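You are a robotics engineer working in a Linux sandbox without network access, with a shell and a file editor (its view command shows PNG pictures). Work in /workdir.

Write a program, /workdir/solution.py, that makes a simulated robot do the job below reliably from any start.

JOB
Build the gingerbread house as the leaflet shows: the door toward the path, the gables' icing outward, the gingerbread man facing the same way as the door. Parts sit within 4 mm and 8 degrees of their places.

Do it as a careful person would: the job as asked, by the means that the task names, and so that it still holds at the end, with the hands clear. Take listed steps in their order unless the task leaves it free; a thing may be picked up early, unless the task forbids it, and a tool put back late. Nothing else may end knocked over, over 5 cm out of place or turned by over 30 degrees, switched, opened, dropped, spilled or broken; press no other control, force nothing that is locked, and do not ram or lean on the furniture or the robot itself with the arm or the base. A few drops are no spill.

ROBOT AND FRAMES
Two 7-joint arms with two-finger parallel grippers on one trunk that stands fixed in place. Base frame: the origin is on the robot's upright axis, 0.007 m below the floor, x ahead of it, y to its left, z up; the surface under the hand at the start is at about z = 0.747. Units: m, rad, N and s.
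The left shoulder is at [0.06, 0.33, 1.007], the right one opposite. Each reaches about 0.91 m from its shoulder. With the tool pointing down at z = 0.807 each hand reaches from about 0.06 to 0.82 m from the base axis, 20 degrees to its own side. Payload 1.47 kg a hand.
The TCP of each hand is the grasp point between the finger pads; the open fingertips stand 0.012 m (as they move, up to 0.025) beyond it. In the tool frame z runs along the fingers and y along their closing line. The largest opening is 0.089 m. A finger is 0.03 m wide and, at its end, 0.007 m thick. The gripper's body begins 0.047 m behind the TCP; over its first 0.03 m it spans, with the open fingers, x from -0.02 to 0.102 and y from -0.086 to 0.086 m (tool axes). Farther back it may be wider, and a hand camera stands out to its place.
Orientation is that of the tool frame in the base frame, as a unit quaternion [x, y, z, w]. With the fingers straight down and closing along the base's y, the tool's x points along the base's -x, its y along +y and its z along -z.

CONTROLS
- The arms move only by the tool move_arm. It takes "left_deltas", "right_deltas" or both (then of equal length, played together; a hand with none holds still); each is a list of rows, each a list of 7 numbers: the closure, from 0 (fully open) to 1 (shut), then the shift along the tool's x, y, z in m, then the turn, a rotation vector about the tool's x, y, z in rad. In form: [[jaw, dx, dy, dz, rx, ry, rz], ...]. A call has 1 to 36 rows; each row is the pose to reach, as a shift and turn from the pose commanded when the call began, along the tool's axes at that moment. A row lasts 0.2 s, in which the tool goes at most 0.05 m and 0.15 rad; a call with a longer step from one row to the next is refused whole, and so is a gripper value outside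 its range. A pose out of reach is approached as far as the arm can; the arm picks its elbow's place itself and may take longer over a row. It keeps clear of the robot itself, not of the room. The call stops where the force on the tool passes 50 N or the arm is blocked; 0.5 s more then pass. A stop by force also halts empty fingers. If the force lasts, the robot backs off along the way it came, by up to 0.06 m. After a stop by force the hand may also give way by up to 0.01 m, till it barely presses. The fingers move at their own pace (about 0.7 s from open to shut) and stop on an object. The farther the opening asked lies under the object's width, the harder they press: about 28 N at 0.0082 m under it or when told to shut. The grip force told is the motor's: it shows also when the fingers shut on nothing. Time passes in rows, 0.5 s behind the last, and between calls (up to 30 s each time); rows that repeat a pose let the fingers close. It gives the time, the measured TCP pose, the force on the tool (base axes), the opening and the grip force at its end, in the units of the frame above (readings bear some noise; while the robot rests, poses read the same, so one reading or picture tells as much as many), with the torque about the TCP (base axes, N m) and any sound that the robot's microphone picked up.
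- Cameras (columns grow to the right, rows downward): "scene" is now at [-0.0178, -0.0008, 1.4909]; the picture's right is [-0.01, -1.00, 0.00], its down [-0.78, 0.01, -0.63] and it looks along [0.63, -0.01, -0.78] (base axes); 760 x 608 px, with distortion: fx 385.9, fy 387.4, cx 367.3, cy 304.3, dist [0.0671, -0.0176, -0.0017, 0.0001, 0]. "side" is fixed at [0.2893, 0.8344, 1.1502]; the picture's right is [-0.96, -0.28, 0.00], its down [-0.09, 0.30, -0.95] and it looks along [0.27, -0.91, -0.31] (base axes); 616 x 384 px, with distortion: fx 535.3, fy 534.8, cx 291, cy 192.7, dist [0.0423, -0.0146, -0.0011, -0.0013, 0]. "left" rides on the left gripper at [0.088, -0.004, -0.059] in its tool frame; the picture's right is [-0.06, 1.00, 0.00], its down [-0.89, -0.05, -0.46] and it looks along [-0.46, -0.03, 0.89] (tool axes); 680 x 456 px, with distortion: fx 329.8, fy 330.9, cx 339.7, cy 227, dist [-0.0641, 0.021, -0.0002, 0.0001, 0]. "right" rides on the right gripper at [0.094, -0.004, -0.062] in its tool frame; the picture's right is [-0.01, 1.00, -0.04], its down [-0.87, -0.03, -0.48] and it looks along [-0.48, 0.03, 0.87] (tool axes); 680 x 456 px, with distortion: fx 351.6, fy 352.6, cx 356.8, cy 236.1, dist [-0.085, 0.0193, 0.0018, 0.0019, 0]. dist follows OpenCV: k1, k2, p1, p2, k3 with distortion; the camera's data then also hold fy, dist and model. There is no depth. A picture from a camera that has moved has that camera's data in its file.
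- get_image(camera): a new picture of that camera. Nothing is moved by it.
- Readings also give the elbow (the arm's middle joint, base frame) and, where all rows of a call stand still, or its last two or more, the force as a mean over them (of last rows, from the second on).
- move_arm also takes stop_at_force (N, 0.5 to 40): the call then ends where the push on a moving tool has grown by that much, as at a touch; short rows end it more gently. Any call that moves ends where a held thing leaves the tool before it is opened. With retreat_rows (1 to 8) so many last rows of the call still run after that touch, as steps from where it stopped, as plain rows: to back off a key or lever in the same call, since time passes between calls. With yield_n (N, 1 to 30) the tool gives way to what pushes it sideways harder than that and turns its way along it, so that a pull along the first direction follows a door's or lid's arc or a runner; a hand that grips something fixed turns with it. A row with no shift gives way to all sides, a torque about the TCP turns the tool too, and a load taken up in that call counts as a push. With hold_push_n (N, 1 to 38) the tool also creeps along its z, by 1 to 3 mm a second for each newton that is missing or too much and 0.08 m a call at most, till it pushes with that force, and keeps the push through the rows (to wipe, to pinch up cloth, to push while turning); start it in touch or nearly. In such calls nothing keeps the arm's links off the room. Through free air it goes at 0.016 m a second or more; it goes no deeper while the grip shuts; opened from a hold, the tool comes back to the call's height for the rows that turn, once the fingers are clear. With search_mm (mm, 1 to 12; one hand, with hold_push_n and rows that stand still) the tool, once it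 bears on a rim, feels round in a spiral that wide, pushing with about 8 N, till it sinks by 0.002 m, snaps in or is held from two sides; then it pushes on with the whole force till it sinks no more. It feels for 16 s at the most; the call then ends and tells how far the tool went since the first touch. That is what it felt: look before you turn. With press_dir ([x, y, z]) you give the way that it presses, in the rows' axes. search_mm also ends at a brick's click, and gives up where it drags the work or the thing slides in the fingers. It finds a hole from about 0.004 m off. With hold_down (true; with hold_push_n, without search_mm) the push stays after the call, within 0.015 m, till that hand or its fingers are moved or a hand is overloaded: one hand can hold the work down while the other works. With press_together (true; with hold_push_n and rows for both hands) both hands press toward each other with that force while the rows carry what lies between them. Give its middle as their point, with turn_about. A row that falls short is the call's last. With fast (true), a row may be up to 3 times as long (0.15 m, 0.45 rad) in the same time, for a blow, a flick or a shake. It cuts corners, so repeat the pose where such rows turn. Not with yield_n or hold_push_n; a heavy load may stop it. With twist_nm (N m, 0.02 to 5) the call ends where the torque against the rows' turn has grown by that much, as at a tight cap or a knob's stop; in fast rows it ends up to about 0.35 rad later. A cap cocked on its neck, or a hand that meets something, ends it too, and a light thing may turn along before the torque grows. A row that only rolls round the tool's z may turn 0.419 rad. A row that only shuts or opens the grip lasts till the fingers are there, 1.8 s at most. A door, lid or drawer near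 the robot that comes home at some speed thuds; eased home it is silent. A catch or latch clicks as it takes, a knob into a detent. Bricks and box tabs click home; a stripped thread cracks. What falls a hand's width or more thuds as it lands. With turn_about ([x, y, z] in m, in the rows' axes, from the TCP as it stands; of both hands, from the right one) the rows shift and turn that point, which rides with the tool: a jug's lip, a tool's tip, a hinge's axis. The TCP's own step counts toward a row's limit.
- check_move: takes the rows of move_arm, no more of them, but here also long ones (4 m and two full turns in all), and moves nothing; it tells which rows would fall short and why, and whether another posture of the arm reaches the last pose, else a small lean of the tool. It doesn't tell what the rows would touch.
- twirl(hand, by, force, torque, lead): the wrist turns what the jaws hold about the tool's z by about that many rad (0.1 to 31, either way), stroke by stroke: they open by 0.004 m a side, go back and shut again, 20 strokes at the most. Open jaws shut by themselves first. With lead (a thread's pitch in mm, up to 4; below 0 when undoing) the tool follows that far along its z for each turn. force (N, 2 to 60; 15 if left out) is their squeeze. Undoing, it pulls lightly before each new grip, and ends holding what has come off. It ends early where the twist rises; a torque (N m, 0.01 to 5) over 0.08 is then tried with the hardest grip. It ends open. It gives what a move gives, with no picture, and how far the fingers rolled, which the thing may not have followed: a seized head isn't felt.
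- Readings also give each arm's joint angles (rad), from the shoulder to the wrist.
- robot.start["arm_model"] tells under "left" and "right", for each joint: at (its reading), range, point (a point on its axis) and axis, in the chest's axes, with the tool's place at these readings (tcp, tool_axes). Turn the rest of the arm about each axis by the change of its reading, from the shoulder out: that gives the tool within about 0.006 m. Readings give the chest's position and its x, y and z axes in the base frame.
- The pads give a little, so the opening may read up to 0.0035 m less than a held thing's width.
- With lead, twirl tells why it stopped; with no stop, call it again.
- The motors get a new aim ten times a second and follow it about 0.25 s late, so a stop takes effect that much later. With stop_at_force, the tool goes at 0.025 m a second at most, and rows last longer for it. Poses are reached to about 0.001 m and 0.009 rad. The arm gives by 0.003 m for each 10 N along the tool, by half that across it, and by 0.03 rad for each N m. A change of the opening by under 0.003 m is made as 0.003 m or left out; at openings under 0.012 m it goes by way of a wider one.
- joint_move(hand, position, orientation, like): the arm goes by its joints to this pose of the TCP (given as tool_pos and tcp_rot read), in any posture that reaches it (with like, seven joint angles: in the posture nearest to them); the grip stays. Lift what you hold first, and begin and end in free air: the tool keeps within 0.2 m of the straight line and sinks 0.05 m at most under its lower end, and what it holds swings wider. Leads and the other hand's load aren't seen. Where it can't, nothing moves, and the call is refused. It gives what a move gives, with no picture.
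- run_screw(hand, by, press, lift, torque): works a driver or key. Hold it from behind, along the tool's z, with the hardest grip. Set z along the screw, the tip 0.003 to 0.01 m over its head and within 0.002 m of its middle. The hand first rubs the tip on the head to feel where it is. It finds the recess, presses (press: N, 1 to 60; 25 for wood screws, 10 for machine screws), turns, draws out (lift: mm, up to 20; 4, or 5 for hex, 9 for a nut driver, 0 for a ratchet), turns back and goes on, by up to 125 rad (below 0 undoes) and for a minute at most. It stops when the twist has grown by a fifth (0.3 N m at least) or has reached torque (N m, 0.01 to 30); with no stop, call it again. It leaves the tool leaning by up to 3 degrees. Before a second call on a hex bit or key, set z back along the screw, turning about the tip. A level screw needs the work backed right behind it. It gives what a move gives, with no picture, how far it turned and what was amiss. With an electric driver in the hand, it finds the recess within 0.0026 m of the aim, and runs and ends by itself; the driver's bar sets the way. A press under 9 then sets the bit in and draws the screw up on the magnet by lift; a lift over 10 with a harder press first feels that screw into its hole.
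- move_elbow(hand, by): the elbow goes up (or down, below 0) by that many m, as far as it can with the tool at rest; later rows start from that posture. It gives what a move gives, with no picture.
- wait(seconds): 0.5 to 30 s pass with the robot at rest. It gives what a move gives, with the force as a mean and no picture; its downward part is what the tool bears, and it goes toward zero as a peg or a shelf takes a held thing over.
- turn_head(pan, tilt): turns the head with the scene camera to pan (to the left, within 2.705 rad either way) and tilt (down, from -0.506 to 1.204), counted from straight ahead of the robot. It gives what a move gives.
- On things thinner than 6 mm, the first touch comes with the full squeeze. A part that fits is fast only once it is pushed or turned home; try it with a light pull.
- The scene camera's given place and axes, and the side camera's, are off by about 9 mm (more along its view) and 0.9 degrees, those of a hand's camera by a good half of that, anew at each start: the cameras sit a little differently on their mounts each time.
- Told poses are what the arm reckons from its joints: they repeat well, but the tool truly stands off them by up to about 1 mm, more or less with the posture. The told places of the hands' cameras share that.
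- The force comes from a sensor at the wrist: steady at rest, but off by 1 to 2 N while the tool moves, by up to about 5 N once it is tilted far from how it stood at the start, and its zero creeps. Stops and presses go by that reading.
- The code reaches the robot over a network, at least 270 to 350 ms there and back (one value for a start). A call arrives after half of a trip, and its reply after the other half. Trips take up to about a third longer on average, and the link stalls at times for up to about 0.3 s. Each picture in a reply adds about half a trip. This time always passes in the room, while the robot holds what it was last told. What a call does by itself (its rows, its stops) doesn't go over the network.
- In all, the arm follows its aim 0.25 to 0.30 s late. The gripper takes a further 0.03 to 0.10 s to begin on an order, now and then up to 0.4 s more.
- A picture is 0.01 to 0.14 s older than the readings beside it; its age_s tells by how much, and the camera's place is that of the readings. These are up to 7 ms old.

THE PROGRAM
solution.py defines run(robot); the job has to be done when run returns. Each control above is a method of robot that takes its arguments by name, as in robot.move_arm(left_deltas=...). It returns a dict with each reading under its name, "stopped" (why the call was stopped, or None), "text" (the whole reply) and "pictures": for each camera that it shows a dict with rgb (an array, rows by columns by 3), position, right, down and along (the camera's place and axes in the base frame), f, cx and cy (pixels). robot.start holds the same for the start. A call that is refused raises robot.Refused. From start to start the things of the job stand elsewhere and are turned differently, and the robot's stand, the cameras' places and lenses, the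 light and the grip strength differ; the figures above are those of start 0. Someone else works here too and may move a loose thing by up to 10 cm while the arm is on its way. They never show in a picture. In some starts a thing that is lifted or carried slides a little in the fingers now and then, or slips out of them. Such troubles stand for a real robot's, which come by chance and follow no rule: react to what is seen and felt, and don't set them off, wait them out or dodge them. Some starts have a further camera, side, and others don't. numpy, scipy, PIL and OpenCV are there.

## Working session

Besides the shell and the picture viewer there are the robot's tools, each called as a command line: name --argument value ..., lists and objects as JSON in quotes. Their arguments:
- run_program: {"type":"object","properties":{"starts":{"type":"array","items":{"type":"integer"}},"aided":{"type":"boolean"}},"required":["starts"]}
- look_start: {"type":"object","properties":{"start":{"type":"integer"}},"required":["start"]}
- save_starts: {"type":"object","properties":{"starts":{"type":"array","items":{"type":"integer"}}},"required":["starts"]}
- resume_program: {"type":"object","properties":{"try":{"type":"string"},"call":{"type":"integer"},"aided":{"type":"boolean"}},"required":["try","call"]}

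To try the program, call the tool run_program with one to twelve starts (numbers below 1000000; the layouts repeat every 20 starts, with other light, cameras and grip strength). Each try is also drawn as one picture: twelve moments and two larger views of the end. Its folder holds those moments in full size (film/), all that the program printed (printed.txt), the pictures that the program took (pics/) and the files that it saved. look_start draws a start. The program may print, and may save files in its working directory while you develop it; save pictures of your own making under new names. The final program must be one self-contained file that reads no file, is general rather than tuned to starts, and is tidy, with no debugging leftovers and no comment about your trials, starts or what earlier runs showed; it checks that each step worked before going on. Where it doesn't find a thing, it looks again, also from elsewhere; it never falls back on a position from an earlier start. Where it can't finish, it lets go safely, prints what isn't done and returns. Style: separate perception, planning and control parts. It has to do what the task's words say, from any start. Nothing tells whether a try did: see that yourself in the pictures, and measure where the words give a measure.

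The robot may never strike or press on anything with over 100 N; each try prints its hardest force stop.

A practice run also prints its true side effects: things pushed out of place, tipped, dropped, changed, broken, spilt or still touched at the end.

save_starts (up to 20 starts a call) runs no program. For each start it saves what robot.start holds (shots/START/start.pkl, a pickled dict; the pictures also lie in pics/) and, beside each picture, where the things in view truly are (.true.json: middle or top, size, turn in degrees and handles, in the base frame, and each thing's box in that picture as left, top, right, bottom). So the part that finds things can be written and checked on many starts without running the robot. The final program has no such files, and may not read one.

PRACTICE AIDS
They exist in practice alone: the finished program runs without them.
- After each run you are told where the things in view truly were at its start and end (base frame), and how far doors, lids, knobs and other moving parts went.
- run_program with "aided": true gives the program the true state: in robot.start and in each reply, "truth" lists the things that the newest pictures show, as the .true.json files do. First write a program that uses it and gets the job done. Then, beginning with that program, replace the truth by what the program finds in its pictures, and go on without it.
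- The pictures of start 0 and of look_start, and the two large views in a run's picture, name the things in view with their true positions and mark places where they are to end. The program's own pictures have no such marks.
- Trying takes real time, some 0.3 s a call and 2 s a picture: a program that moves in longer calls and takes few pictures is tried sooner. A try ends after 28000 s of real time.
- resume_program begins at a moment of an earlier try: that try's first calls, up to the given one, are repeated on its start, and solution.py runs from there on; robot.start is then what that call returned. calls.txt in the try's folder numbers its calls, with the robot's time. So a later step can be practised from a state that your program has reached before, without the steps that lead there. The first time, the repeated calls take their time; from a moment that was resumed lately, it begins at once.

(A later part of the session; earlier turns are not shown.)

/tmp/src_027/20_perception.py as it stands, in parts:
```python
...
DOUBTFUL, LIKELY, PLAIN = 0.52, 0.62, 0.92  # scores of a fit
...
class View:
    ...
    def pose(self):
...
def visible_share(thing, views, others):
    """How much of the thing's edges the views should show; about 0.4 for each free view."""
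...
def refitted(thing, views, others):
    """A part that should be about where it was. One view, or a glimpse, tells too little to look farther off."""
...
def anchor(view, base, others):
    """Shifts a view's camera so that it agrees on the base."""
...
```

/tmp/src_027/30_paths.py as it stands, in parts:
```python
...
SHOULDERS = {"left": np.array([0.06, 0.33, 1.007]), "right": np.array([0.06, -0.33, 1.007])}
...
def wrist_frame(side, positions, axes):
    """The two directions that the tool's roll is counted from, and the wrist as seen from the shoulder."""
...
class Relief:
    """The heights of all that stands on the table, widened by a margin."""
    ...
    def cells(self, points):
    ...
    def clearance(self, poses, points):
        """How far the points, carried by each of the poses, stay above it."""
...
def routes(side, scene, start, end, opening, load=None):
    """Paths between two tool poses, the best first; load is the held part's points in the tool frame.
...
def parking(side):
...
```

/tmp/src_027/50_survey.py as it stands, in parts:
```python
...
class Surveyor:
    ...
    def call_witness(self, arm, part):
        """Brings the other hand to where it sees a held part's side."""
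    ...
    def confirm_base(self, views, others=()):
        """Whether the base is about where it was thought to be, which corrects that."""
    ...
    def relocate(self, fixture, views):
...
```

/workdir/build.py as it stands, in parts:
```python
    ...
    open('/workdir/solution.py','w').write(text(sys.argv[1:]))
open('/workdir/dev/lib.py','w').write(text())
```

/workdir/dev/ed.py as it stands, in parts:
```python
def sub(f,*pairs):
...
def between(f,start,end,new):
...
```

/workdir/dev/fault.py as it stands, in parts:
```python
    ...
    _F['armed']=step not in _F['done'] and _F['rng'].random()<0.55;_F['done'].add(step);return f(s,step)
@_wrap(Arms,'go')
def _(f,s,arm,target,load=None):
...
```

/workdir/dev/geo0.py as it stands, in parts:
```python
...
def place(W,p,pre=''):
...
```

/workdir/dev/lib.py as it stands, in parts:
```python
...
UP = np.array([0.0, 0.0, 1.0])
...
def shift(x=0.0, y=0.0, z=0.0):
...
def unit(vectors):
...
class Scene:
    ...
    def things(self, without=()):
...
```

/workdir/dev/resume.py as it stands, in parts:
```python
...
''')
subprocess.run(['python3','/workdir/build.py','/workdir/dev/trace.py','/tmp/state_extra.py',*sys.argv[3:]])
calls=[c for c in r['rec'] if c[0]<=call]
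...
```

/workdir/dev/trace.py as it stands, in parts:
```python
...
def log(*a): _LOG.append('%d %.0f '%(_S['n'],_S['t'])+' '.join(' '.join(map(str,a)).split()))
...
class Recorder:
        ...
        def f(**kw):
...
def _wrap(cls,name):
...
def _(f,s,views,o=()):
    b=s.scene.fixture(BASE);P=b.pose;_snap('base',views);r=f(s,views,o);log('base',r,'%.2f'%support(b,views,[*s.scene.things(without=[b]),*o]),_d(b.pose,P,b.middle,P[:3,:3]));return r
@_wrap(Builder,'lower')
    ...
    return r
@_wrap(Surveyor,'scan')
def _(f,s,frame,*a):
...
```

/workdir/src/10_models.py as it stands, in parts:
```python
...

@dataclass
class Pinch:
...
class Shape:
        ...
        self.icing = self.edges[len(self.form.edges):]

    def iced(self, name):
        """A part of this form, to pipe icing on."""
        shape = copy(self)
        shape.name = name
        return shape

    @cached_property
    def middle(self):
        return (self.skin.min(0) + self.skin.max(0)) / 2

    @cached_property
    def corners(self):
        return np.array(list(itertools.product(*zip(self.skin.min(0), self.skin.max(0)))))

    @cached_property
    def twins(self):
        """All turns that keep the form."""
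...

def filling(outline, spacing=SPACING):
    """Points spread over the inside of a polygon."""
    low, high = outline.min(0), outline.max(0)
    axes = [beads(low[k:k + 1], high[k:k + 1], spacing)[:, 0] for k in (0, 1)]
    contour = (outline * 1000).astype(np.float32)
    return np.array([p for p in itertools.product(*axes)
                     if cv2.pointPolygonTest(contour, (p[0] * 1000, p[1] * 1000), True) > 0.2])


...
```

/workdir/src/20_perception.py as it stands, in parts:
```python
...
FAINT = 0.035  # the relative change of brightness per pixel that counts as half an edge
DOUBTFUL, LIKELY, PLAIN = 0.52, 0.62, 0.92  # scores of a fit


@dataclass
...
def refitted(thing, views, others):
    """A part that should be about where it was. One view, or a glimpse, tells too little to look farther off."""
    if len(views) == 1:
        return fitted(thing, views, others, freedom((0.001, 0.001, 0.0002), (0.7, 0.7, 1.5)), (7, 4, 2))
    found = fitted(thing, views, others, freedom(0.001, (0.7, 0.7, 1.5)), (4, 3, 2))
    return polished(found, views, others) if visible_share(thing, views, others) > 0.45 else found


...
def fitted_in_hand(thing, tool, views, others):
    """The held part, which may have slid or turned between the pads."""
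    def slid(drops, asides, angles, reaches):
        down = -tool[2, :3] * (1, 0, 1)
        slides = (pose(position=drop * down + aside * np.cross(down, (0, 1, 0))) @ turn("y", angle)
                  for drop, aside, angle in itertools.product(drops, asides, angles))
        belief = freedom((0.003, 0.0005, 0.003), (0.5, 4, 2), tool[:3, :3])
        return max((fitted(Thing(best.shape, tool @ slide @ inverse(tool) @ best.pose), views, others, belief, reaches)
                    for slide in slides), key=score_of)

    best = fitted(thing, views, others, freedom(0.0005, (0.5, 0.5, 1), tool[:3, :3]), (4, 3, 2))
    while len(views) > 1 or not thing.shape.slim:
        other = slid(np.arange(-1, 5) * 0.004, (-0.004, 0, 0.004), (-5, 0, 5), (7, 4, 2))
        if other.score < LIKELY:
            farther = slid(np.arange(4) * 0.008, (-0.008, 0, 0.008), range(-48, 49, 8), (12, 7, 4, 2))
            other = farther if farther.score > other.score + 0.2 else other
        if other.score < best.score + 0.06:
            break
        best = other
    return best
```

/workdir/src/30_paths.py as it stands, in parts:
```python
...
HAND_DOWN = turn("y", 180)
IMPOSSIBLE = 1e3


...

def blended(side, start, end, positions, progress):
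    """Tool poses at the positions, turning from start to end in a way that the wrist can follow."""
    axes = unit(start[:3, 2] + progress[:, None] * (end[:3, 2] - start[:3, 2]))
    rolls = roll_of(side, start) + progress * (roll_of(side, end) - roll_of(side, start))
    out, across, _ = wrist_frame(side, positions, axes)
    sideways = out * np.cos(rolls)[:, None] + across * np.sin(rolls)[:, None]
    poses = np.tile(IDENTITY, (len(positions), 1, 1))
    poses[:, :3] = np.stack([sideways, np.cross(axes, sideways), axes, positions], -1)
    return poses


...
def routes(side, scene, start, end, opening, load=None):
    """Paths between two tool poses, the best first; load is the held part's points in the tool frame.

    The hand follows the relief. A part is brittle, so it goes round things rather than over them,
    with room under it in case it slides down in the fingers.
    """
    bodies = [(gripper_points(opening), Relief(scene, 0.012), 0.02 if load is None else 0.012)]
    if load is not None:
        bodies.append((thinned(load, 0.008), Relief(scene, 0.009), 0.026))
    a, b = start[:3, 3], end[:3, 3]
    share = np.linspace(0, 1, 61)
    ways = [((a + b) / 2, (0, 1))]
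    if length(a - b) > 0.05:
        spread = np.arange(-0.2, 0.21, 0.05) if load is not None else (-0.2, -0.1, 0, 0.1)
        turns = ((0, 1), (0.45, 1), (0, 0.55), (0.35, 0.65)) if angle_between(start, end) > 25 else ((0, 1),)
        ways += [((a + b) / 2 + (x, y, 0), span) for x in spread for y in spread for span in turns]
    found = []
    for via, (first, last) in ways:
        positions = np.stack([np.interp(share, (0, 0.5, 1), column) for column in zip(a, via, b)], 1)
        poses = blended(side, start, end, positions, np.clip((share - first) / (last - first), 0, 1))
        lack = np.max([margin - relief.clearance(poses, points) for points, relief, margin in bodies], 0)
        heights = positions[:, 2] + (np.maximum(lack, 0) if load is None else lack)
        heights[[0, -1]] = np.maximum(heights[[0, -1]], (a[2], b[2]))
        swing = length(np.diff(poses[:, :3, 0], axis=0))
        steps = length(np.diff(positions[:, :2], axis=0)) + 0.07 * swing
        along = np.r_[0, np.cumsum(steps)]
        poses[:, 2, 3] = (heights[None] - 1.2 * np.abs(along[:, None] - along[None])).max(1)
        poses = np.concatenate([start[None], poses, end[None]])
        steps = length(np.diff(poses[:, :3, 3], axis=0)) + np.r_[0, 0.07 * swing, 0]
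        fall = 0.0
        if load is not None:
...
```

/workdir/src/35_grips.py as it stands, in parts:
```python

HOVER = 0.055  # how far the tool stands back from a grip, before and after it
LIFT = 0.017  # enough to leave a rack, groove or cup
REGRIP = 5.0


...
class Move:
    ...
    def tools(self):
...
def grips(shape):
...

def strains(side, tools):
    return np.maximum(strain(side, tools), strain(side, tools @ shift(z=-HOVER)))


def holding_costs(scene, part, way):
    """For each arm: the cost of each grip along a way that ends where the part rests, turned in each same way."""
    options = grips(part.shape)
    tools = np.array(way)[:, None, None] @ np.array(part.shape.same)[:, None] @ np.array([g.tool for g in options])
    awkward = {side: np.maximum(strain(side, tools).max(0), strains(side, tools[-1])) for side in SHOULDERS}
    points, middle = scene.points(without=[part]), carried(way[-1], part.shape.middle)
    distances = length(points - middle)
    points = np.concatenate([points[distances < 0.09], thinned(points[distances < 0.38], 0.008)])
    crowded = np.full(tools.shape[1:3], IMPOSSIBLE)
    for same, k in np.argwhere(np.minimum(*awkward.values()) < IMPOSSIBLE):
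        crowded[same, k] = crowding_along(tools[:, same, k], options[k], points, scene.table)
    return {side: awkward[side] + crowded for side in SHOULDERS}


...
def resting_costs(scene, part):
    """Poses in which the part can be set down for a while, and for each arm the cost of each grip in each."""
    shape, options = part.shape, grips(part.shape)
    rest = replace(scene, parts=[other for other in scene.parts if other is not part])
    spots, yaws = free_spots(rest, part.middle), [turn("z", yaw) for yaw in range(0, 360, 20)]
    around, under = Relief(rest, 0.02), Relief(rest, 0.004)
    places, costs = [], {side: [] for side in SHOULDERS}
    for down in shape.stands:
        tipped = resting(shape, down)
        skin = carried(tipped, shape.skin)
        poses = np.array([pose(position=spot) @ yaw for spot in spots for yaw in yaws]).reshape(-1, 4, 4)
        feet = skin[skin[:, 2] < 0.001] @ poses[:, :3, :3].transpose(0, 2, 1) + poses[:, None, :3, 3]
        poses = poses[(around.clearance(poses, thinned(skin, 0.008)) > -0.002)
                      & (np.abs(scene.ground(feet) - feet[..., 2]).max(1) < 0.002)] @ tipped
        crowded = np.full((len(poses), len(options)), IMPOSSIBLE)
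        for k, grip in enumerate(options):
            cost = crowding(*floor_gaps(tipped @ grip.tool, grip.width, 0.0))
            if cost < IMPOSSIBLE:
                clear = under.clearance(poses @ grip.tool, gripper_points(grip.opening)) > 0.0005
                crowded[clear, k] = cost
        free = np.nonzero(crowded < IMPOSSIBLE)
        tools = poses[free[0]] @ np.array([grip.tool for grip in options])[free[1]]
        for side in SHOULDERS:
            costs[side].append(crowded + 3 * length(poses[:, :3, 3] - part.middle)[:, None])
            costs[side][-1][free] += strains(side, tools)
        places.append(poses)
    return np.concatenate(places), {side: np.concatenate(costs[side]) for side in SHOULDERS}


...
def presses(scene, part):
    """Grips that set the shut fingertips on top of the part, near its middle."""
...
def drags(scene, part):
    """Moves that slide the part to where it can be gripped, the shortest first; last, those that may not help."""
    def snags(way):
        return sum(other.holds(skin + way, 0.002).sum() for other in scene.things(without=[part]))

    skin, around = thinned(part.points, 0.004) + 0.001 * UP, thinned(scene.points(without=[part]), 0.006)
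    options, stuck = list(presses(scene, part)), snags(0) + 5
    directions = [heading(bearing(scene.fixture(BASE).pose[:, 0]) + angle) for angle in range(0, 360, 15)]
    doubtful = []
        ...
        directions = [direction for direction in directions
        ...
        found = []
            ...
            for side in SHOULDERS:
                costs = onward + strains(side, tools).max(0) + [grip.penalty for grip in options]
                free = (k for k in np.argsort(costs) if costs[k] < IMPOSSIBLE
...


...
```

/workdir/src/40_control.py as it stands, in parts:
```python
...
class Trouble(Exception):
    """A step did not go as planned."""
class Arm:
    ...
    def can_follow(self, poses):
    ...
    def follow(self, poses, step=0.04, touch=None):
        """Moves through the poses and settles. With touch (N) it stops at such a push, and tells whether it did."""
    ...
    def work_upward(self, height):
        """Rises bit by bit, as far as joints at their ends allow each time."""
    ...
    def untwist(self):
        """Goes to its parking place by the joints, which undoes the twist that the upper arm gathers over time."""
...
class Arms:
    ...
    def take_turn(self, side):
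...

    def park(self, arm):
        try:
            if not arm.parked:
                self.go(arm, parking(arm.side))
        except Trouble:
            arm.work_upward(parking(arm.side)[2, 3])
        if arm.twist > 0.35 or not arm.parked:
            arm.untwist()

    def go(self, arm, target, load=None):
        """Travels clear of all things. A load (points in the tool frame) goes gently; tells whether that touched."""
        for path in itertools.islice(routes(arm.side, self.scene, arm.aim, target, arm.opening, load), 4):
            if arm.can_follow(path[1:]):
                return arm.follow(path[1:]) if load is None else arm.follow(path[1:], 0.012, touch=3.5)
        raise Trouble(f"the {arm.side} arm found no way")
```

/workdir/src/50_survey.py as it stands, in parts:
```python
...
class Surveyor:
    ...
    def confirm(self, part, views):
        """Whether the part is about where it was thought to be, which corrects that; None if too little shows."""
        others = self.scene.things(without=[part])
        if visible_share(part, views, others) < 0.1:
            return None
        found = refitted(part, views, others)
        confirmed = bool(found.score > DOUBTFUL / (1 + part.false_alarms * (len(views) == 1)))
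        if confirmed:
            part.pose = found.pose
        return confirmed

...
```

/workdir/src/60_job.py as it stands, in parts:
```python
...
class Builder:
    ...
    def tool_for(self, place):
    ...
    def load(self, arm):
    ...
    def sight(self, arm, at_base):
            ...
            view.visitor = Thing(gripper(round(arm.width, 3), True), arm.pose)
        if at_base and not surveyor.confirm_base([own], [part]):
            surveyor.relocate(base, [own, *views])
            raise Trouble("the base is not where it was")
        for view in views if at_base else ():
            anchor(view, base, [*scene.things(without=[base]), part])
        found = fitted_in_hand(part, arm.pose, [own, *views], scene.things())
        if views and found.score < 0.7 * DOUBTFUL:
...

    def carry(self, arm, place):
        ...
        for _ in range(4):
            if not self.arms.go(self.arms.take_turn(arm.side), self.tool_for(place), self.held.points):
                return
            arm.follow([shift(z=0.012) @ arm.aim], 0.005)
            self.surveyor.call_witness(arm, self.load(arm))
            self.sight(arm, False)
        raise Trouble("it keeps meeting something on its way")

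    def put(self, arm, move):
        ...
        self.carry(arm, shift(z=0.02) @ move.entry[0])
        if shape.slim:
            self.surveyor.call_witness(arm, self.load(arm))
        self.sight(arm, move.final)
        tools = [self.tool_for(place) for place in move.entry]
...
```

```bash
cd /workdir && cat > /tmp/e.py <<'E'
import sys; sys.path.insert(0,'/workdir/dev')
from ed import *
sub('src/30_paths.py','''def blended(side''','''class Headroom(Relief):
    """The relief, widened enough to keep the wrist and the forearm off it."""

    def __init__(self, scene):
        super().__init__(scene, 0.09)

    def under(self, side, poses):
        wrist = wrist_frame(side, poses[..., :3, 3], poses[..., :3, 2])[2]
        points = SHOULDERS[side] + np.array([wrist - 0.045 * UP, wrist - 0.12 * unit(wrist * (1, 1, 0)) + 0.02 * UP])
        return (points[..., 2] - self.heights[self.cells(points)]).min(0)

    def strain(self, side, tools):
        """The arm's strain at grips and where the tool stands back from them."""
        poses = np.array([tools, tools @ shift(z=-HOVER)])
        return (strain(side, poses) + IMPOSSIBLE * (self.under(side, poses) < 0)).max(0)


def blended(side''',
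'''IMPOSSIBLE = 1e3
''','''HOVER = 0.055  # how far the tool stands back from a grip, before and after it
LIFT = 0.017  # enough to leave a rack, groove or cup
REGRIP, IMPOSSIBLE = 5.0, 1e3  # costs
''',
'''    a, b = start[:3, 3], end[:3, 3]
''','''    a, b, headroom = start[:3, 3], end[:3, 3], Headroom(scene)
''',
'''        lack = np.max([margin - relief.clearance(poses, points) for points, relief, margin in bodies], 0)
''','''        lack = np.max([margin - relief.clearance(poses, points) for points, relief, margin in bodies]
                      + [-headroom.under(side, poses)], 0)
''')
between('src/35_grips.py','HOVER = 0.055','@dataclass','')
between('src/35_grips.py','def strains(','def holding_costs','')
sub('src/35_grips.py',
'''    awkward = {side: np.maximum(strain(side, tools).max(0), strains(side, tools[-1])) for side in SHOULDERS}
''','''    awkward = {side: np.maximum(strain(side, tools).max(0), headroom.strain(side, tools[-1])) for side in SHOULDERS}
''','''    options = grips(part.shape)
''','''    options, headroom = grips(part.shape), Headroom(scene)
''',
'around, under = Relief(rest, 0.02), Relief(rest, 0.004)','around, under, headroom = Relief(rest, 0.02), Relief(rest, 0.004), Headroom(rest)',
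'+= strains(side, tools)','+= headroom.strain(side, tools)',
'onward + strains(side, tools)','onward + headroom.strain(side, tools)',
'options, stuck = list(presses(scene, part)), snags(0) + 5','options, headroom, stuck = list(presses(scene, part)), Headroom(scene), min(snags(0), 5) + 5')
between('src/10_models.py','''
    @cached_property
    def slim''','''

def filling''','')
sub('src/20_perception.py','while len(views) > 1 or not thing.shape.slim:','while len(views) > 1:  # the hand that holds a part cannot tell how far it has slid')
between('src/40_control.py','''    def park(self, arm):''',None,'''    def park(self, arm):
        try:
            if not arm.parked:
                arm.follow(self.path(arm, parking(arm.side)))
        except Trouble:
            arm.work_upward(parking(arm.side)[2, 3])
        if arm.twist > 0.35 or not arm.parked:
            arm.untwist()

    def path(self, arm, target, load=None):
        for path in itertools.islice(routes(arm.side, self.scene, arm.aim, target, arm.opening, load), 4):
            if arm.can_follow(path[1:]):
                return path[1:]
        raise Trouble(f"the {arm.side} arm found no way")

    def go(self, arm, target):
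        """Takes an empty hand to the target, if need be by way of its parking place."""
        try:
            arm.follow(self.path(arm, target))
        except Trouble:
            self.park(arm)
            arm.follow(self.path(arm, target))

    def carry(self, arm, target, load):
        """Travels gently with a load (points in the tool frame), and tells whether that touched something."""
        return arm.follow(self.path(self.take_turn(arm.side), target, load), 0.012, touch=3.5)
''')
sub('src/50_survey.py','''        others = self.scene.things(without=[part])
        if visible_share(part, views, others) < 0.1:
            return None
        found = refitted(part, views, others)
        confirmed = bool(found.score > DOUBTFUL / (1 + part.false_alarms * (len(views) == 1)))
''','''        others = self.scene.things(without=[part])
        share = visible_share(part, views, others)
        if share < HIDDEN:
            return None
        found = refitted(part, views, others)
        rigour = min(1, share / GLIMPSED) if len(views) > 1 else 1 / (1 + part.false_alarms)
        confirmed = bool(found.score > rigour * DOUBTFUL)
''')
sub('src/20_perception.py','''PLAIN = 0.52, 0.62, 0.92  # scores of a fit
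''','''PLAIN = 0.52, 0.62, 0.92  # scores of a fit
HIDDEN, GLIMPSED = 0.1, 0.45  # visible shares of a thing
''','others) > 0.45 else found','others) > GLIMPSED else found')
sub('src/60_job.py','''        if at_base and not surveyor.confirm_base([own], [part]):
            surveyor.relocate(base, [own, *views])
            raise Trouble("the base is not where it was")
        for view in views if at_base else ():
            anchor(view, base, [*scene.things(without=[base]), part])
''','''        others = [*scene.things(without=[base]), part]
        with_base = [view for view in (own, *views) if at_base and visible_share(base, [view], others) > HIDDEN / 2]
        if with_base and not surveyor.confirm_base(with_base[:1], [part]):
            surveyor.relocate(base, with_base)
            raise Trouble("the base is not where it was")
        for view in with_base[1:]:
            anchor(view, base, others)
''','self.arms.go(self.arms.take_turn(arm.side), self.tool_for(place), self.held.points)','self.arms.carry(arm, self.tool_for(place), self.held.points)',
'''        if shape.slim:
            self.surveyor.call_witness(arm, self.load(arm))
''','''        self.surveyor.call_witness(arm, self.load(arm))
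''')
between('dev/trace.py',"@_wrap(Arms,'go')","@_wrap(Surveyor,'scan')","""@_wrap(Arms,'carry')
def _(f,s,arm,target,load):
    r=f(s,arm,target,load);log('carry','TOUCHED' if r else 'ok',arm.pose[:3,3]*1e3);return r
""")
sub('dev/fault.py',"@_wrap(Arms,'go')","@_wrap(Arms,'carry')")
sub('dev/trace.py',"log('base',r,'%.2f'","log('base',r,'sh %.2f'%visible_share(b,views,[*s.scene.things(without=[b]),*o]),'%.2f'")
E
python3 /tmp/e.py; python3 build.py dev/trace.py; python3 -c "import solution"; for s in 27 28 30 31 32 33 34 35 36 39; do echo "--- $s"; grep -E 'TROUBLE|!!|TOUCHED|REGRIP|NO MOVE|veto| lower ' runs/030_start$s/log.txt | sed 's/ q\[.*//' | awk '$3=="lower"{printf "%s ", $4; next}{print}' | cut -c1-200; echo; done; cat runs/030_*/log.txt | grep " hand " | tr '[]' '  ' | awk '{m=0; for(i=9;i<=10;i++) if($i>2.5||$i<-2.5) m=1; for(i=13;i<=15;i++) if($i>2.2||$i<-2.2) m=1; if(m) print}' | tr -s ' '
```

```text
--- 27
0.3 0.0 -0.4 -0.1 -1.1 -0.4 -0.7 1.5 9.0 9.7 9.4 0.9 -0.4 11.1 -0.4 0.4 

--- 28
9.7 0.1 10.3 10.0 -0.2 -0.4 -0.3 -0.6 -1.2 0.1 12.4 1.3 1.6 1.4 -1.2 

--- 30
-0.4 137 281 carry TOUCHED [647.7 248.5 876.6]
-0.1 174 370 TROUBLE it is not where it was
-0.6 257 562 veto right row 16: the arm would meet the other arm
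258 562 veto right row 20: the arm would meet the other arm
259 562 veto right row 18: the arm would meet the other arm
260 562 veto right row 20: the arm would meet the other arm
260 562 TROUBLE the right arm found no way
261 562 veto right row 20: the arm would meet the other arm
262 562 veto right row 17: the arm would meet the other arm
263 562 veto right row 20: the arm would meet the other arm
264 562 veto right row 16: the arm would meet the other arm
264 562 TROUBLE the right arm found no way
265 562 veto right row 19: the arm would meet the other arm
266 562 veto right row 19: the arm would meet the other arm
267 562 veto right row 23: the arm would meet the other arm
268 562 veto right row 18: the arm would meet the other arm
268 562 TROUBLE the right arm found no way
0.2 -1.1 -0.9 -1.8 0.8 416 906 !! stopped in row 11 (left hand): the held thing left the tool; the commanded pose is now the measured one []
416 906 TROUBLE the part slipped out of the fingers
-0.3 -0.9 0.5 

--- 31
-0.1 -0.1 0.1 0.7 -1.4 -0.6 0.5 11.7 12.1 11.2 13.4 2.0 -0.6 -0.5 -0.7 

--- 32
-0.1 9.3 8.9 -0.1 179 386 !! stopped in row 2 (left hand): the held thing left the tool; the commanded pose is now the measured one []
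179 386 TROUBLE the part slipped out of the fingers
0.3 251 550 veto right row 31: the arm would meet the robot's body
252 550 plan right side wall w68 pen1.4 cost 11.1 tilt 30>60 from [374.6 -25. 746.3] REGRIP [351. 141.9 776.1] 24s
0.2 0.3 -1.1 0.0 1.4 417 956 veto right row 9: the arm would meet the other arm
418 956 veto right row 20: the arm would meet the other arm
419 956 veto right row 12: the arm would meet the other arm
420 956 veto right row 18: the arm would meet the other arm
420 956 TROUBLE the right arm found no way
421 956 veto right row 13: the arm would meet the other arm
422 956 veto right row 12: the arm would meet the other arm
423 956 veto right row 13: the arm would meet the other arm
424 956 veto right row 12: the arm would meet the other arm
424 956 TROUBLE the right arm found no way
425 956 veto right row 11: the arm would meet the other arm
426 956 veto right row 11: the arm would meet the other arm
427 956 veto right row 12: the arm would meet the other arm
428 956 veto right row 11: the arm would meet the other arm
428 956 TROUBLE the right arm found no way
429 956 veto right row 15: the arm would meet the other arm
430 956 veto right row 9: the arm would meet the other arm
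431 956 veto right row 18: the arm would meet the other arm
432 956 veto right row 19: the arm would meet the other arm
432 956 TROUBLE the right arm found no way
433 956 veto right row 8: the arm would meet the other arm
434 956 veto right row 13: the arm would meet the other arm
435 956 veto right row 19: the arm would meet the other arm
436 956 veto right row 16: the arm would meet the robot's body
436 956 TROUBLE the right arm found no way
437 956 veto right row 10: the arm would meet the other arm
438 956 veto right row 11: the arm would meet the other arm
439 956 veto right row 11: the arm would meet the other arm
440 956 veto right row 9: the arm would meet the other arm
440 956 TROUBLE the right arm found no way
-0.8 -1.1 -0.4 -0.6 

--- 33
-0.8 -0.3 -0.0 0.8 239 539 carry TOUCHED [431.1 127.5 818. ]
-1.6 -1.5 1.0 12.8 13.4 11.6 14.2 3.2 -0.0 -0.5 0.8 

--- 34
0.8 -1.2 0.7 0.3 -0.8 0.8 -3.6 9.8 11.0 0.2 -1.1 -0.4 -0.2 

--- 35
8.5 -0.1 -0.4 -1.0 -0.6 -1.6 -1.3 0.5 10.7 11.9 11.9 11.9 0.5 0.7 -0.4 -0.7 

--- 36
-0.3 -0.1 0.2 0.9 -0.4 -0.1 1.2 12.7 12.6 12.7 12.8 1.9 -0.4 -0.1 -0.4 

--- 39
0.9 -0.1 0.3 -0.1 -0.6 -0.9 -0.6 11.2 10.8 9.9 11.9 0.9 2.7 397 902 TROUBLE the left arm found no way
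397 902 TROUBLE the left arm found no way
397 902 TROUBLE the left arm found no way
397 902 TROUBLE the left arm found no way
397 902 TROUBLE the left arm found no way
397 902 TROUBLE the left arm found no way
397 902 TROUBLE the left arm found no way
399 919 !! None [] OOR
399 919 TROUBLE the left arm was held up
400 921 !! None [] OOR
400 921 TROUBLE the left arm was held up
401 922 !! None [] OOR
401 922 TROUBLE the left arm was held up
402 923 !! None [] OOR
402 923 TROUBLE the left arm was held up
403 925 !! None [] OOR
403 925 TROUBLE the left arm was held up
404 926 !! None [] OOR
404 926 TROUBLE the left arm was held up
405 927 !! None [] OOR
405 927 TROUBLE the left arm was held up
406 929 !! None [] OOR
406 929 TROUBLE the left arm was held up
407 930 !! None [] OOR
407 930 TROUBLE the left arm was held up
408 931 !! None [] OOR
408 931 TROUBLE the left arm was held up
409 932 !! None [] OOR
409 932 TROUBLE the left arm was held up
410 933 !! None [] OOR
410 933 TROUBLE the left arm was held up
411 934 !! None [] OOR
411 934 TROUBLE the left arm was held up
412 936 !! None [] OOR
412 936 TROUBLE the left arm was held up
413 937 !! None [] OOR
413 937 TROUBLE the left arm was held up
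414 938 !! None [] OOR
414 938 TROUBLE the left arm was held up
415 939 !! None [] OOR
415 939 TROUBLE the left arm was held up
416 940 !! None [] OOR
416 940 TROUBLE the left arm was held up
417 942 !! None [] OOR
417 942 TROUBLE the left arm was held up
-0.1 0.0 

408 885 hand 1 0.73 -13.7 0.1 -4.9 -0.1 -5. -0.1 T-me 14.2 0.9 3. tilt 89/95.3
411 888 hand 1 0.75 0.1 -0. 0. 0. -0. 0. T-me 14.3 1.2 3.4 tilt 84/90.1
522 1066 hand 2 0.88 -0.1 -0. 0.4 0.1 -2.8 0. T-me -0.3 -0.1 -0.2 tilt 0/2.9
655 1352 hand 2 0.85 -1.3 -0.5 1.2 0.1 -5.3 -0.2 T-me 1.3 0.7 -0.2 tilt 0/5.3
215 480 hand 2 0.98 -1.3 -0. 1.7 -0. 0. 0.2 T-me 2.4 0.5 -0.5 tilt 0/0.2
302 691 hand 1 0.60 0.1 -2.3 -1.8 -5.4 0. 0.1 T-me 0.1 1.2 3.4 tilt 1/5.3
305 697 hand 1 0.69 0.1 0. 0. -0. 0. 0.1 T-me -0.2 1.9 3.2 tilt 6/0.1
350 768 hand 1 0.68 -0.3 -0.1 -0.5 -0. -4. 0. T-me 0.1 -0.1 1.1 tilt 0/4.1
378 837 hand 2 0.74 1. 0.3 0.3 0. -4.4 0.1 T-me -1. -0.3 0.3 tilt 0/4.6
505 1138 hand 2 0.75 -1.2 0.5 0.7 -0.2 -3.3 0.4 T-me 0.2 -0.5 -0.6 tilt 1/3.3
343 766 hand 1 0.63 -0. -0. 0. 0. 0. -0. T-me -1.1 -0.4 2.4 tilt 2/0.6
385 866 hand 2 0.94 0.7 0. -0.6 0. -3.4 -0. T-me -1.2 1.1 -1.3 tilt 1/3.5
415 941 hand 2 1.19 -0.5 0. 1.2 -0. 4. 0.1 T-me -0.6 -0.7 -0.6 tilt 1/4.2
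142 290 hand 2 1.12 2.8 0.3 -22.9 0.1 -8.2 -0.5 T-me 0.2 0.2 0.3 tilt 8/8.3
357 776 hand 1 0.63 -0. 1.5 -3.1 -5.3 0. 0.4 T-me 0.8 -1.6 3.5 tilt 1/5.5
360 780 hand 1 0.57 -0. -0. 0. 0. -0. 0. T-me 0.3 -1.4 3.2 tilt 5/0.1
392 851 hand 2 0.90 0.7 0. -0.2 -0.1 -4.1 -0. T-me -1.8 0.4 -1. tilt 1/4.1
535 1177 hand 2 0.69 -1.2 -0.1 0.6 0. -4.3 -0.1 T-me 1.7 0.7 -0.7 tilt 0/4.6
331 734 hand 1 0.65 0.1 -0.1 0.4 0.1 2.7 -0.1 T-me -1.4 -0.5 0.9 tilt 1/2.9
389 886 hand 1 0.61 1.6 -0.2 -0.9 0.1 -2.6 -0.3 T-me -1.3 -0.2 1.6 tilt 2/2.7
392 882 hand 2 0.81 1.1 0.2 0.5 0. -4. -0.1 T-me -0.6 0.2 1.7 tilt 0/4.1
396 888 hand 2 0.81 1. -0.1 3.5 0.1 6.2 0.1 T-me -1.3 0.8 -2.2 tilt 4/6.4
399 893 hand 2 0.80 -0.1 -0. -0.1 0. 0.1 0.1 T-me -1.5 0.4 -2.3 tilt 2/0.1
414 916 hand 2 0.79 -0.1 -0. -0.1 0. -0. 0.1 T-me -1. -0. -2.5 tilt 2/0.2
517 1173 hand 2 0.87 -1.6 -0.3 1. 0. -5. -0.1 T-me 0.9 0. -1.2 tilt 0/5.0
328 733 hand 1 0.60 0. 0.9 -4.5 -3.6 0.2 -0.5 T-me -0.1 -1.9 6.7 tilt 1/4.2
331 739 hand 1 0.73 0. -0. 0. 0. 0.1 -0. T-me -0.2 -2.1 6.3 tilt 4/0.4
406 905 hand 2 1.22 -0.4 0.4 -0.5 -0.1 1. 0.7 T-me 2.9 -1.6 1.4 tilt 1/1.1
410 910 hand 2 1.17 -0.6 0.1 0.8 0.1 -1.4 0.2 T-me 3.7 -1.6 1. tilt 2/1.4
382 860 hand 2 1.05 0.4 0. 0.5 -0.2 -3.8 0.2 T-me 0.2 -0.8 -0.2 tilt 0/3.5
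389 870 hand 2 1.07 0.4 0.1 -1.4 -0.2 3.3 0.2 T-me -0.1 -0.4 0.8 tilt 3/3.4
326 741 hand 2 0.78 2.4 0. 3.1 0. 4.5 -0. T-me -1.8 0. -2.9 tilt 0/4.4
336 768 hand 2 0.72 -0. -0. 0. 0. 0. 0. T-me -2. -0. -2.5 tilt 5/0.1
405 884 hand 2 0.92 -0.6 0.1 3. 0. -5.1 0.1 T-me 1.3 -0.3 -3.5 tilt 0/5.0
437 955 hand 2 1.18 -1.4 0.2 3.1 -0.2 -2.5 0. T-me 1.1 -1. -2.9 tilt 0/2.4
610 1346 hand 1 0.72 0.8 -0. -0.2 0. -4.1 0.2 T-me 0.1 -0.5 1. tilt 1/4.3
724 1610 hand 1 0.56 0.4 0. 1. 0.1 3.6 -0.2 T-me -0.9 -0.1 0.2 tilt 2/3.6
727 1616 hand 1 0.58 -0.6 -0. -0.5 0.1 -5.4 0.1 T-me 0.3 -0. 0.5 tilt 2/5.4
796 1780 hand 1 0.74 1.3 -0. -0.6 0. -2.8 -0. T-me -0.1 0.1 1.5 tilt 1/2.6
293 664 hand 1 0.54 0.9 -0.2 -0.8 -0. 3.6 0.3 T-me -1.9 -0.1 1.9 tilt 1/3.7
386 874 hand 2 1.32 2.7 -0. -4.5 0. 1.2 0. T-me -2.5 0.1 5. tilt 0/1.2
389 880 hand 2 1.40 2.2 -0. -3.9 -0. 4.6 -0. T-me -5.1 -0.3 8.7 tilt 1/4.8
```

```bash
cd /workdir; ls; wc -l src/*; ls runs | tail -30
```

```text
build.py
dev
pics
runs
shots
solution.py
src
start0
tab.py
   115 src/00_geometry.py
   371 src/10_models.py
    84 src/15_scene.py
   588 src/20_perception.py
   196 src/30_paths.py
   290 src/35_grips.py
   173 src/40_control.py
   148 src/50_survey.py
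   228 src/60_job.py
  2193 total
021_start3
022_start3
023_start3
024_start3
025_start3
025_start9
026_start1
026_start3
026_start6
026_start9
027_start0
027_start2
027_start3
027_start4
027_start6
027_start9
028_start4
029_start3
030_start25
030_start27
030_start28
030_start30
030_start31
030_start32
030_start33
030_start34
030_start35
030_start36
030_start37
030_start39
```

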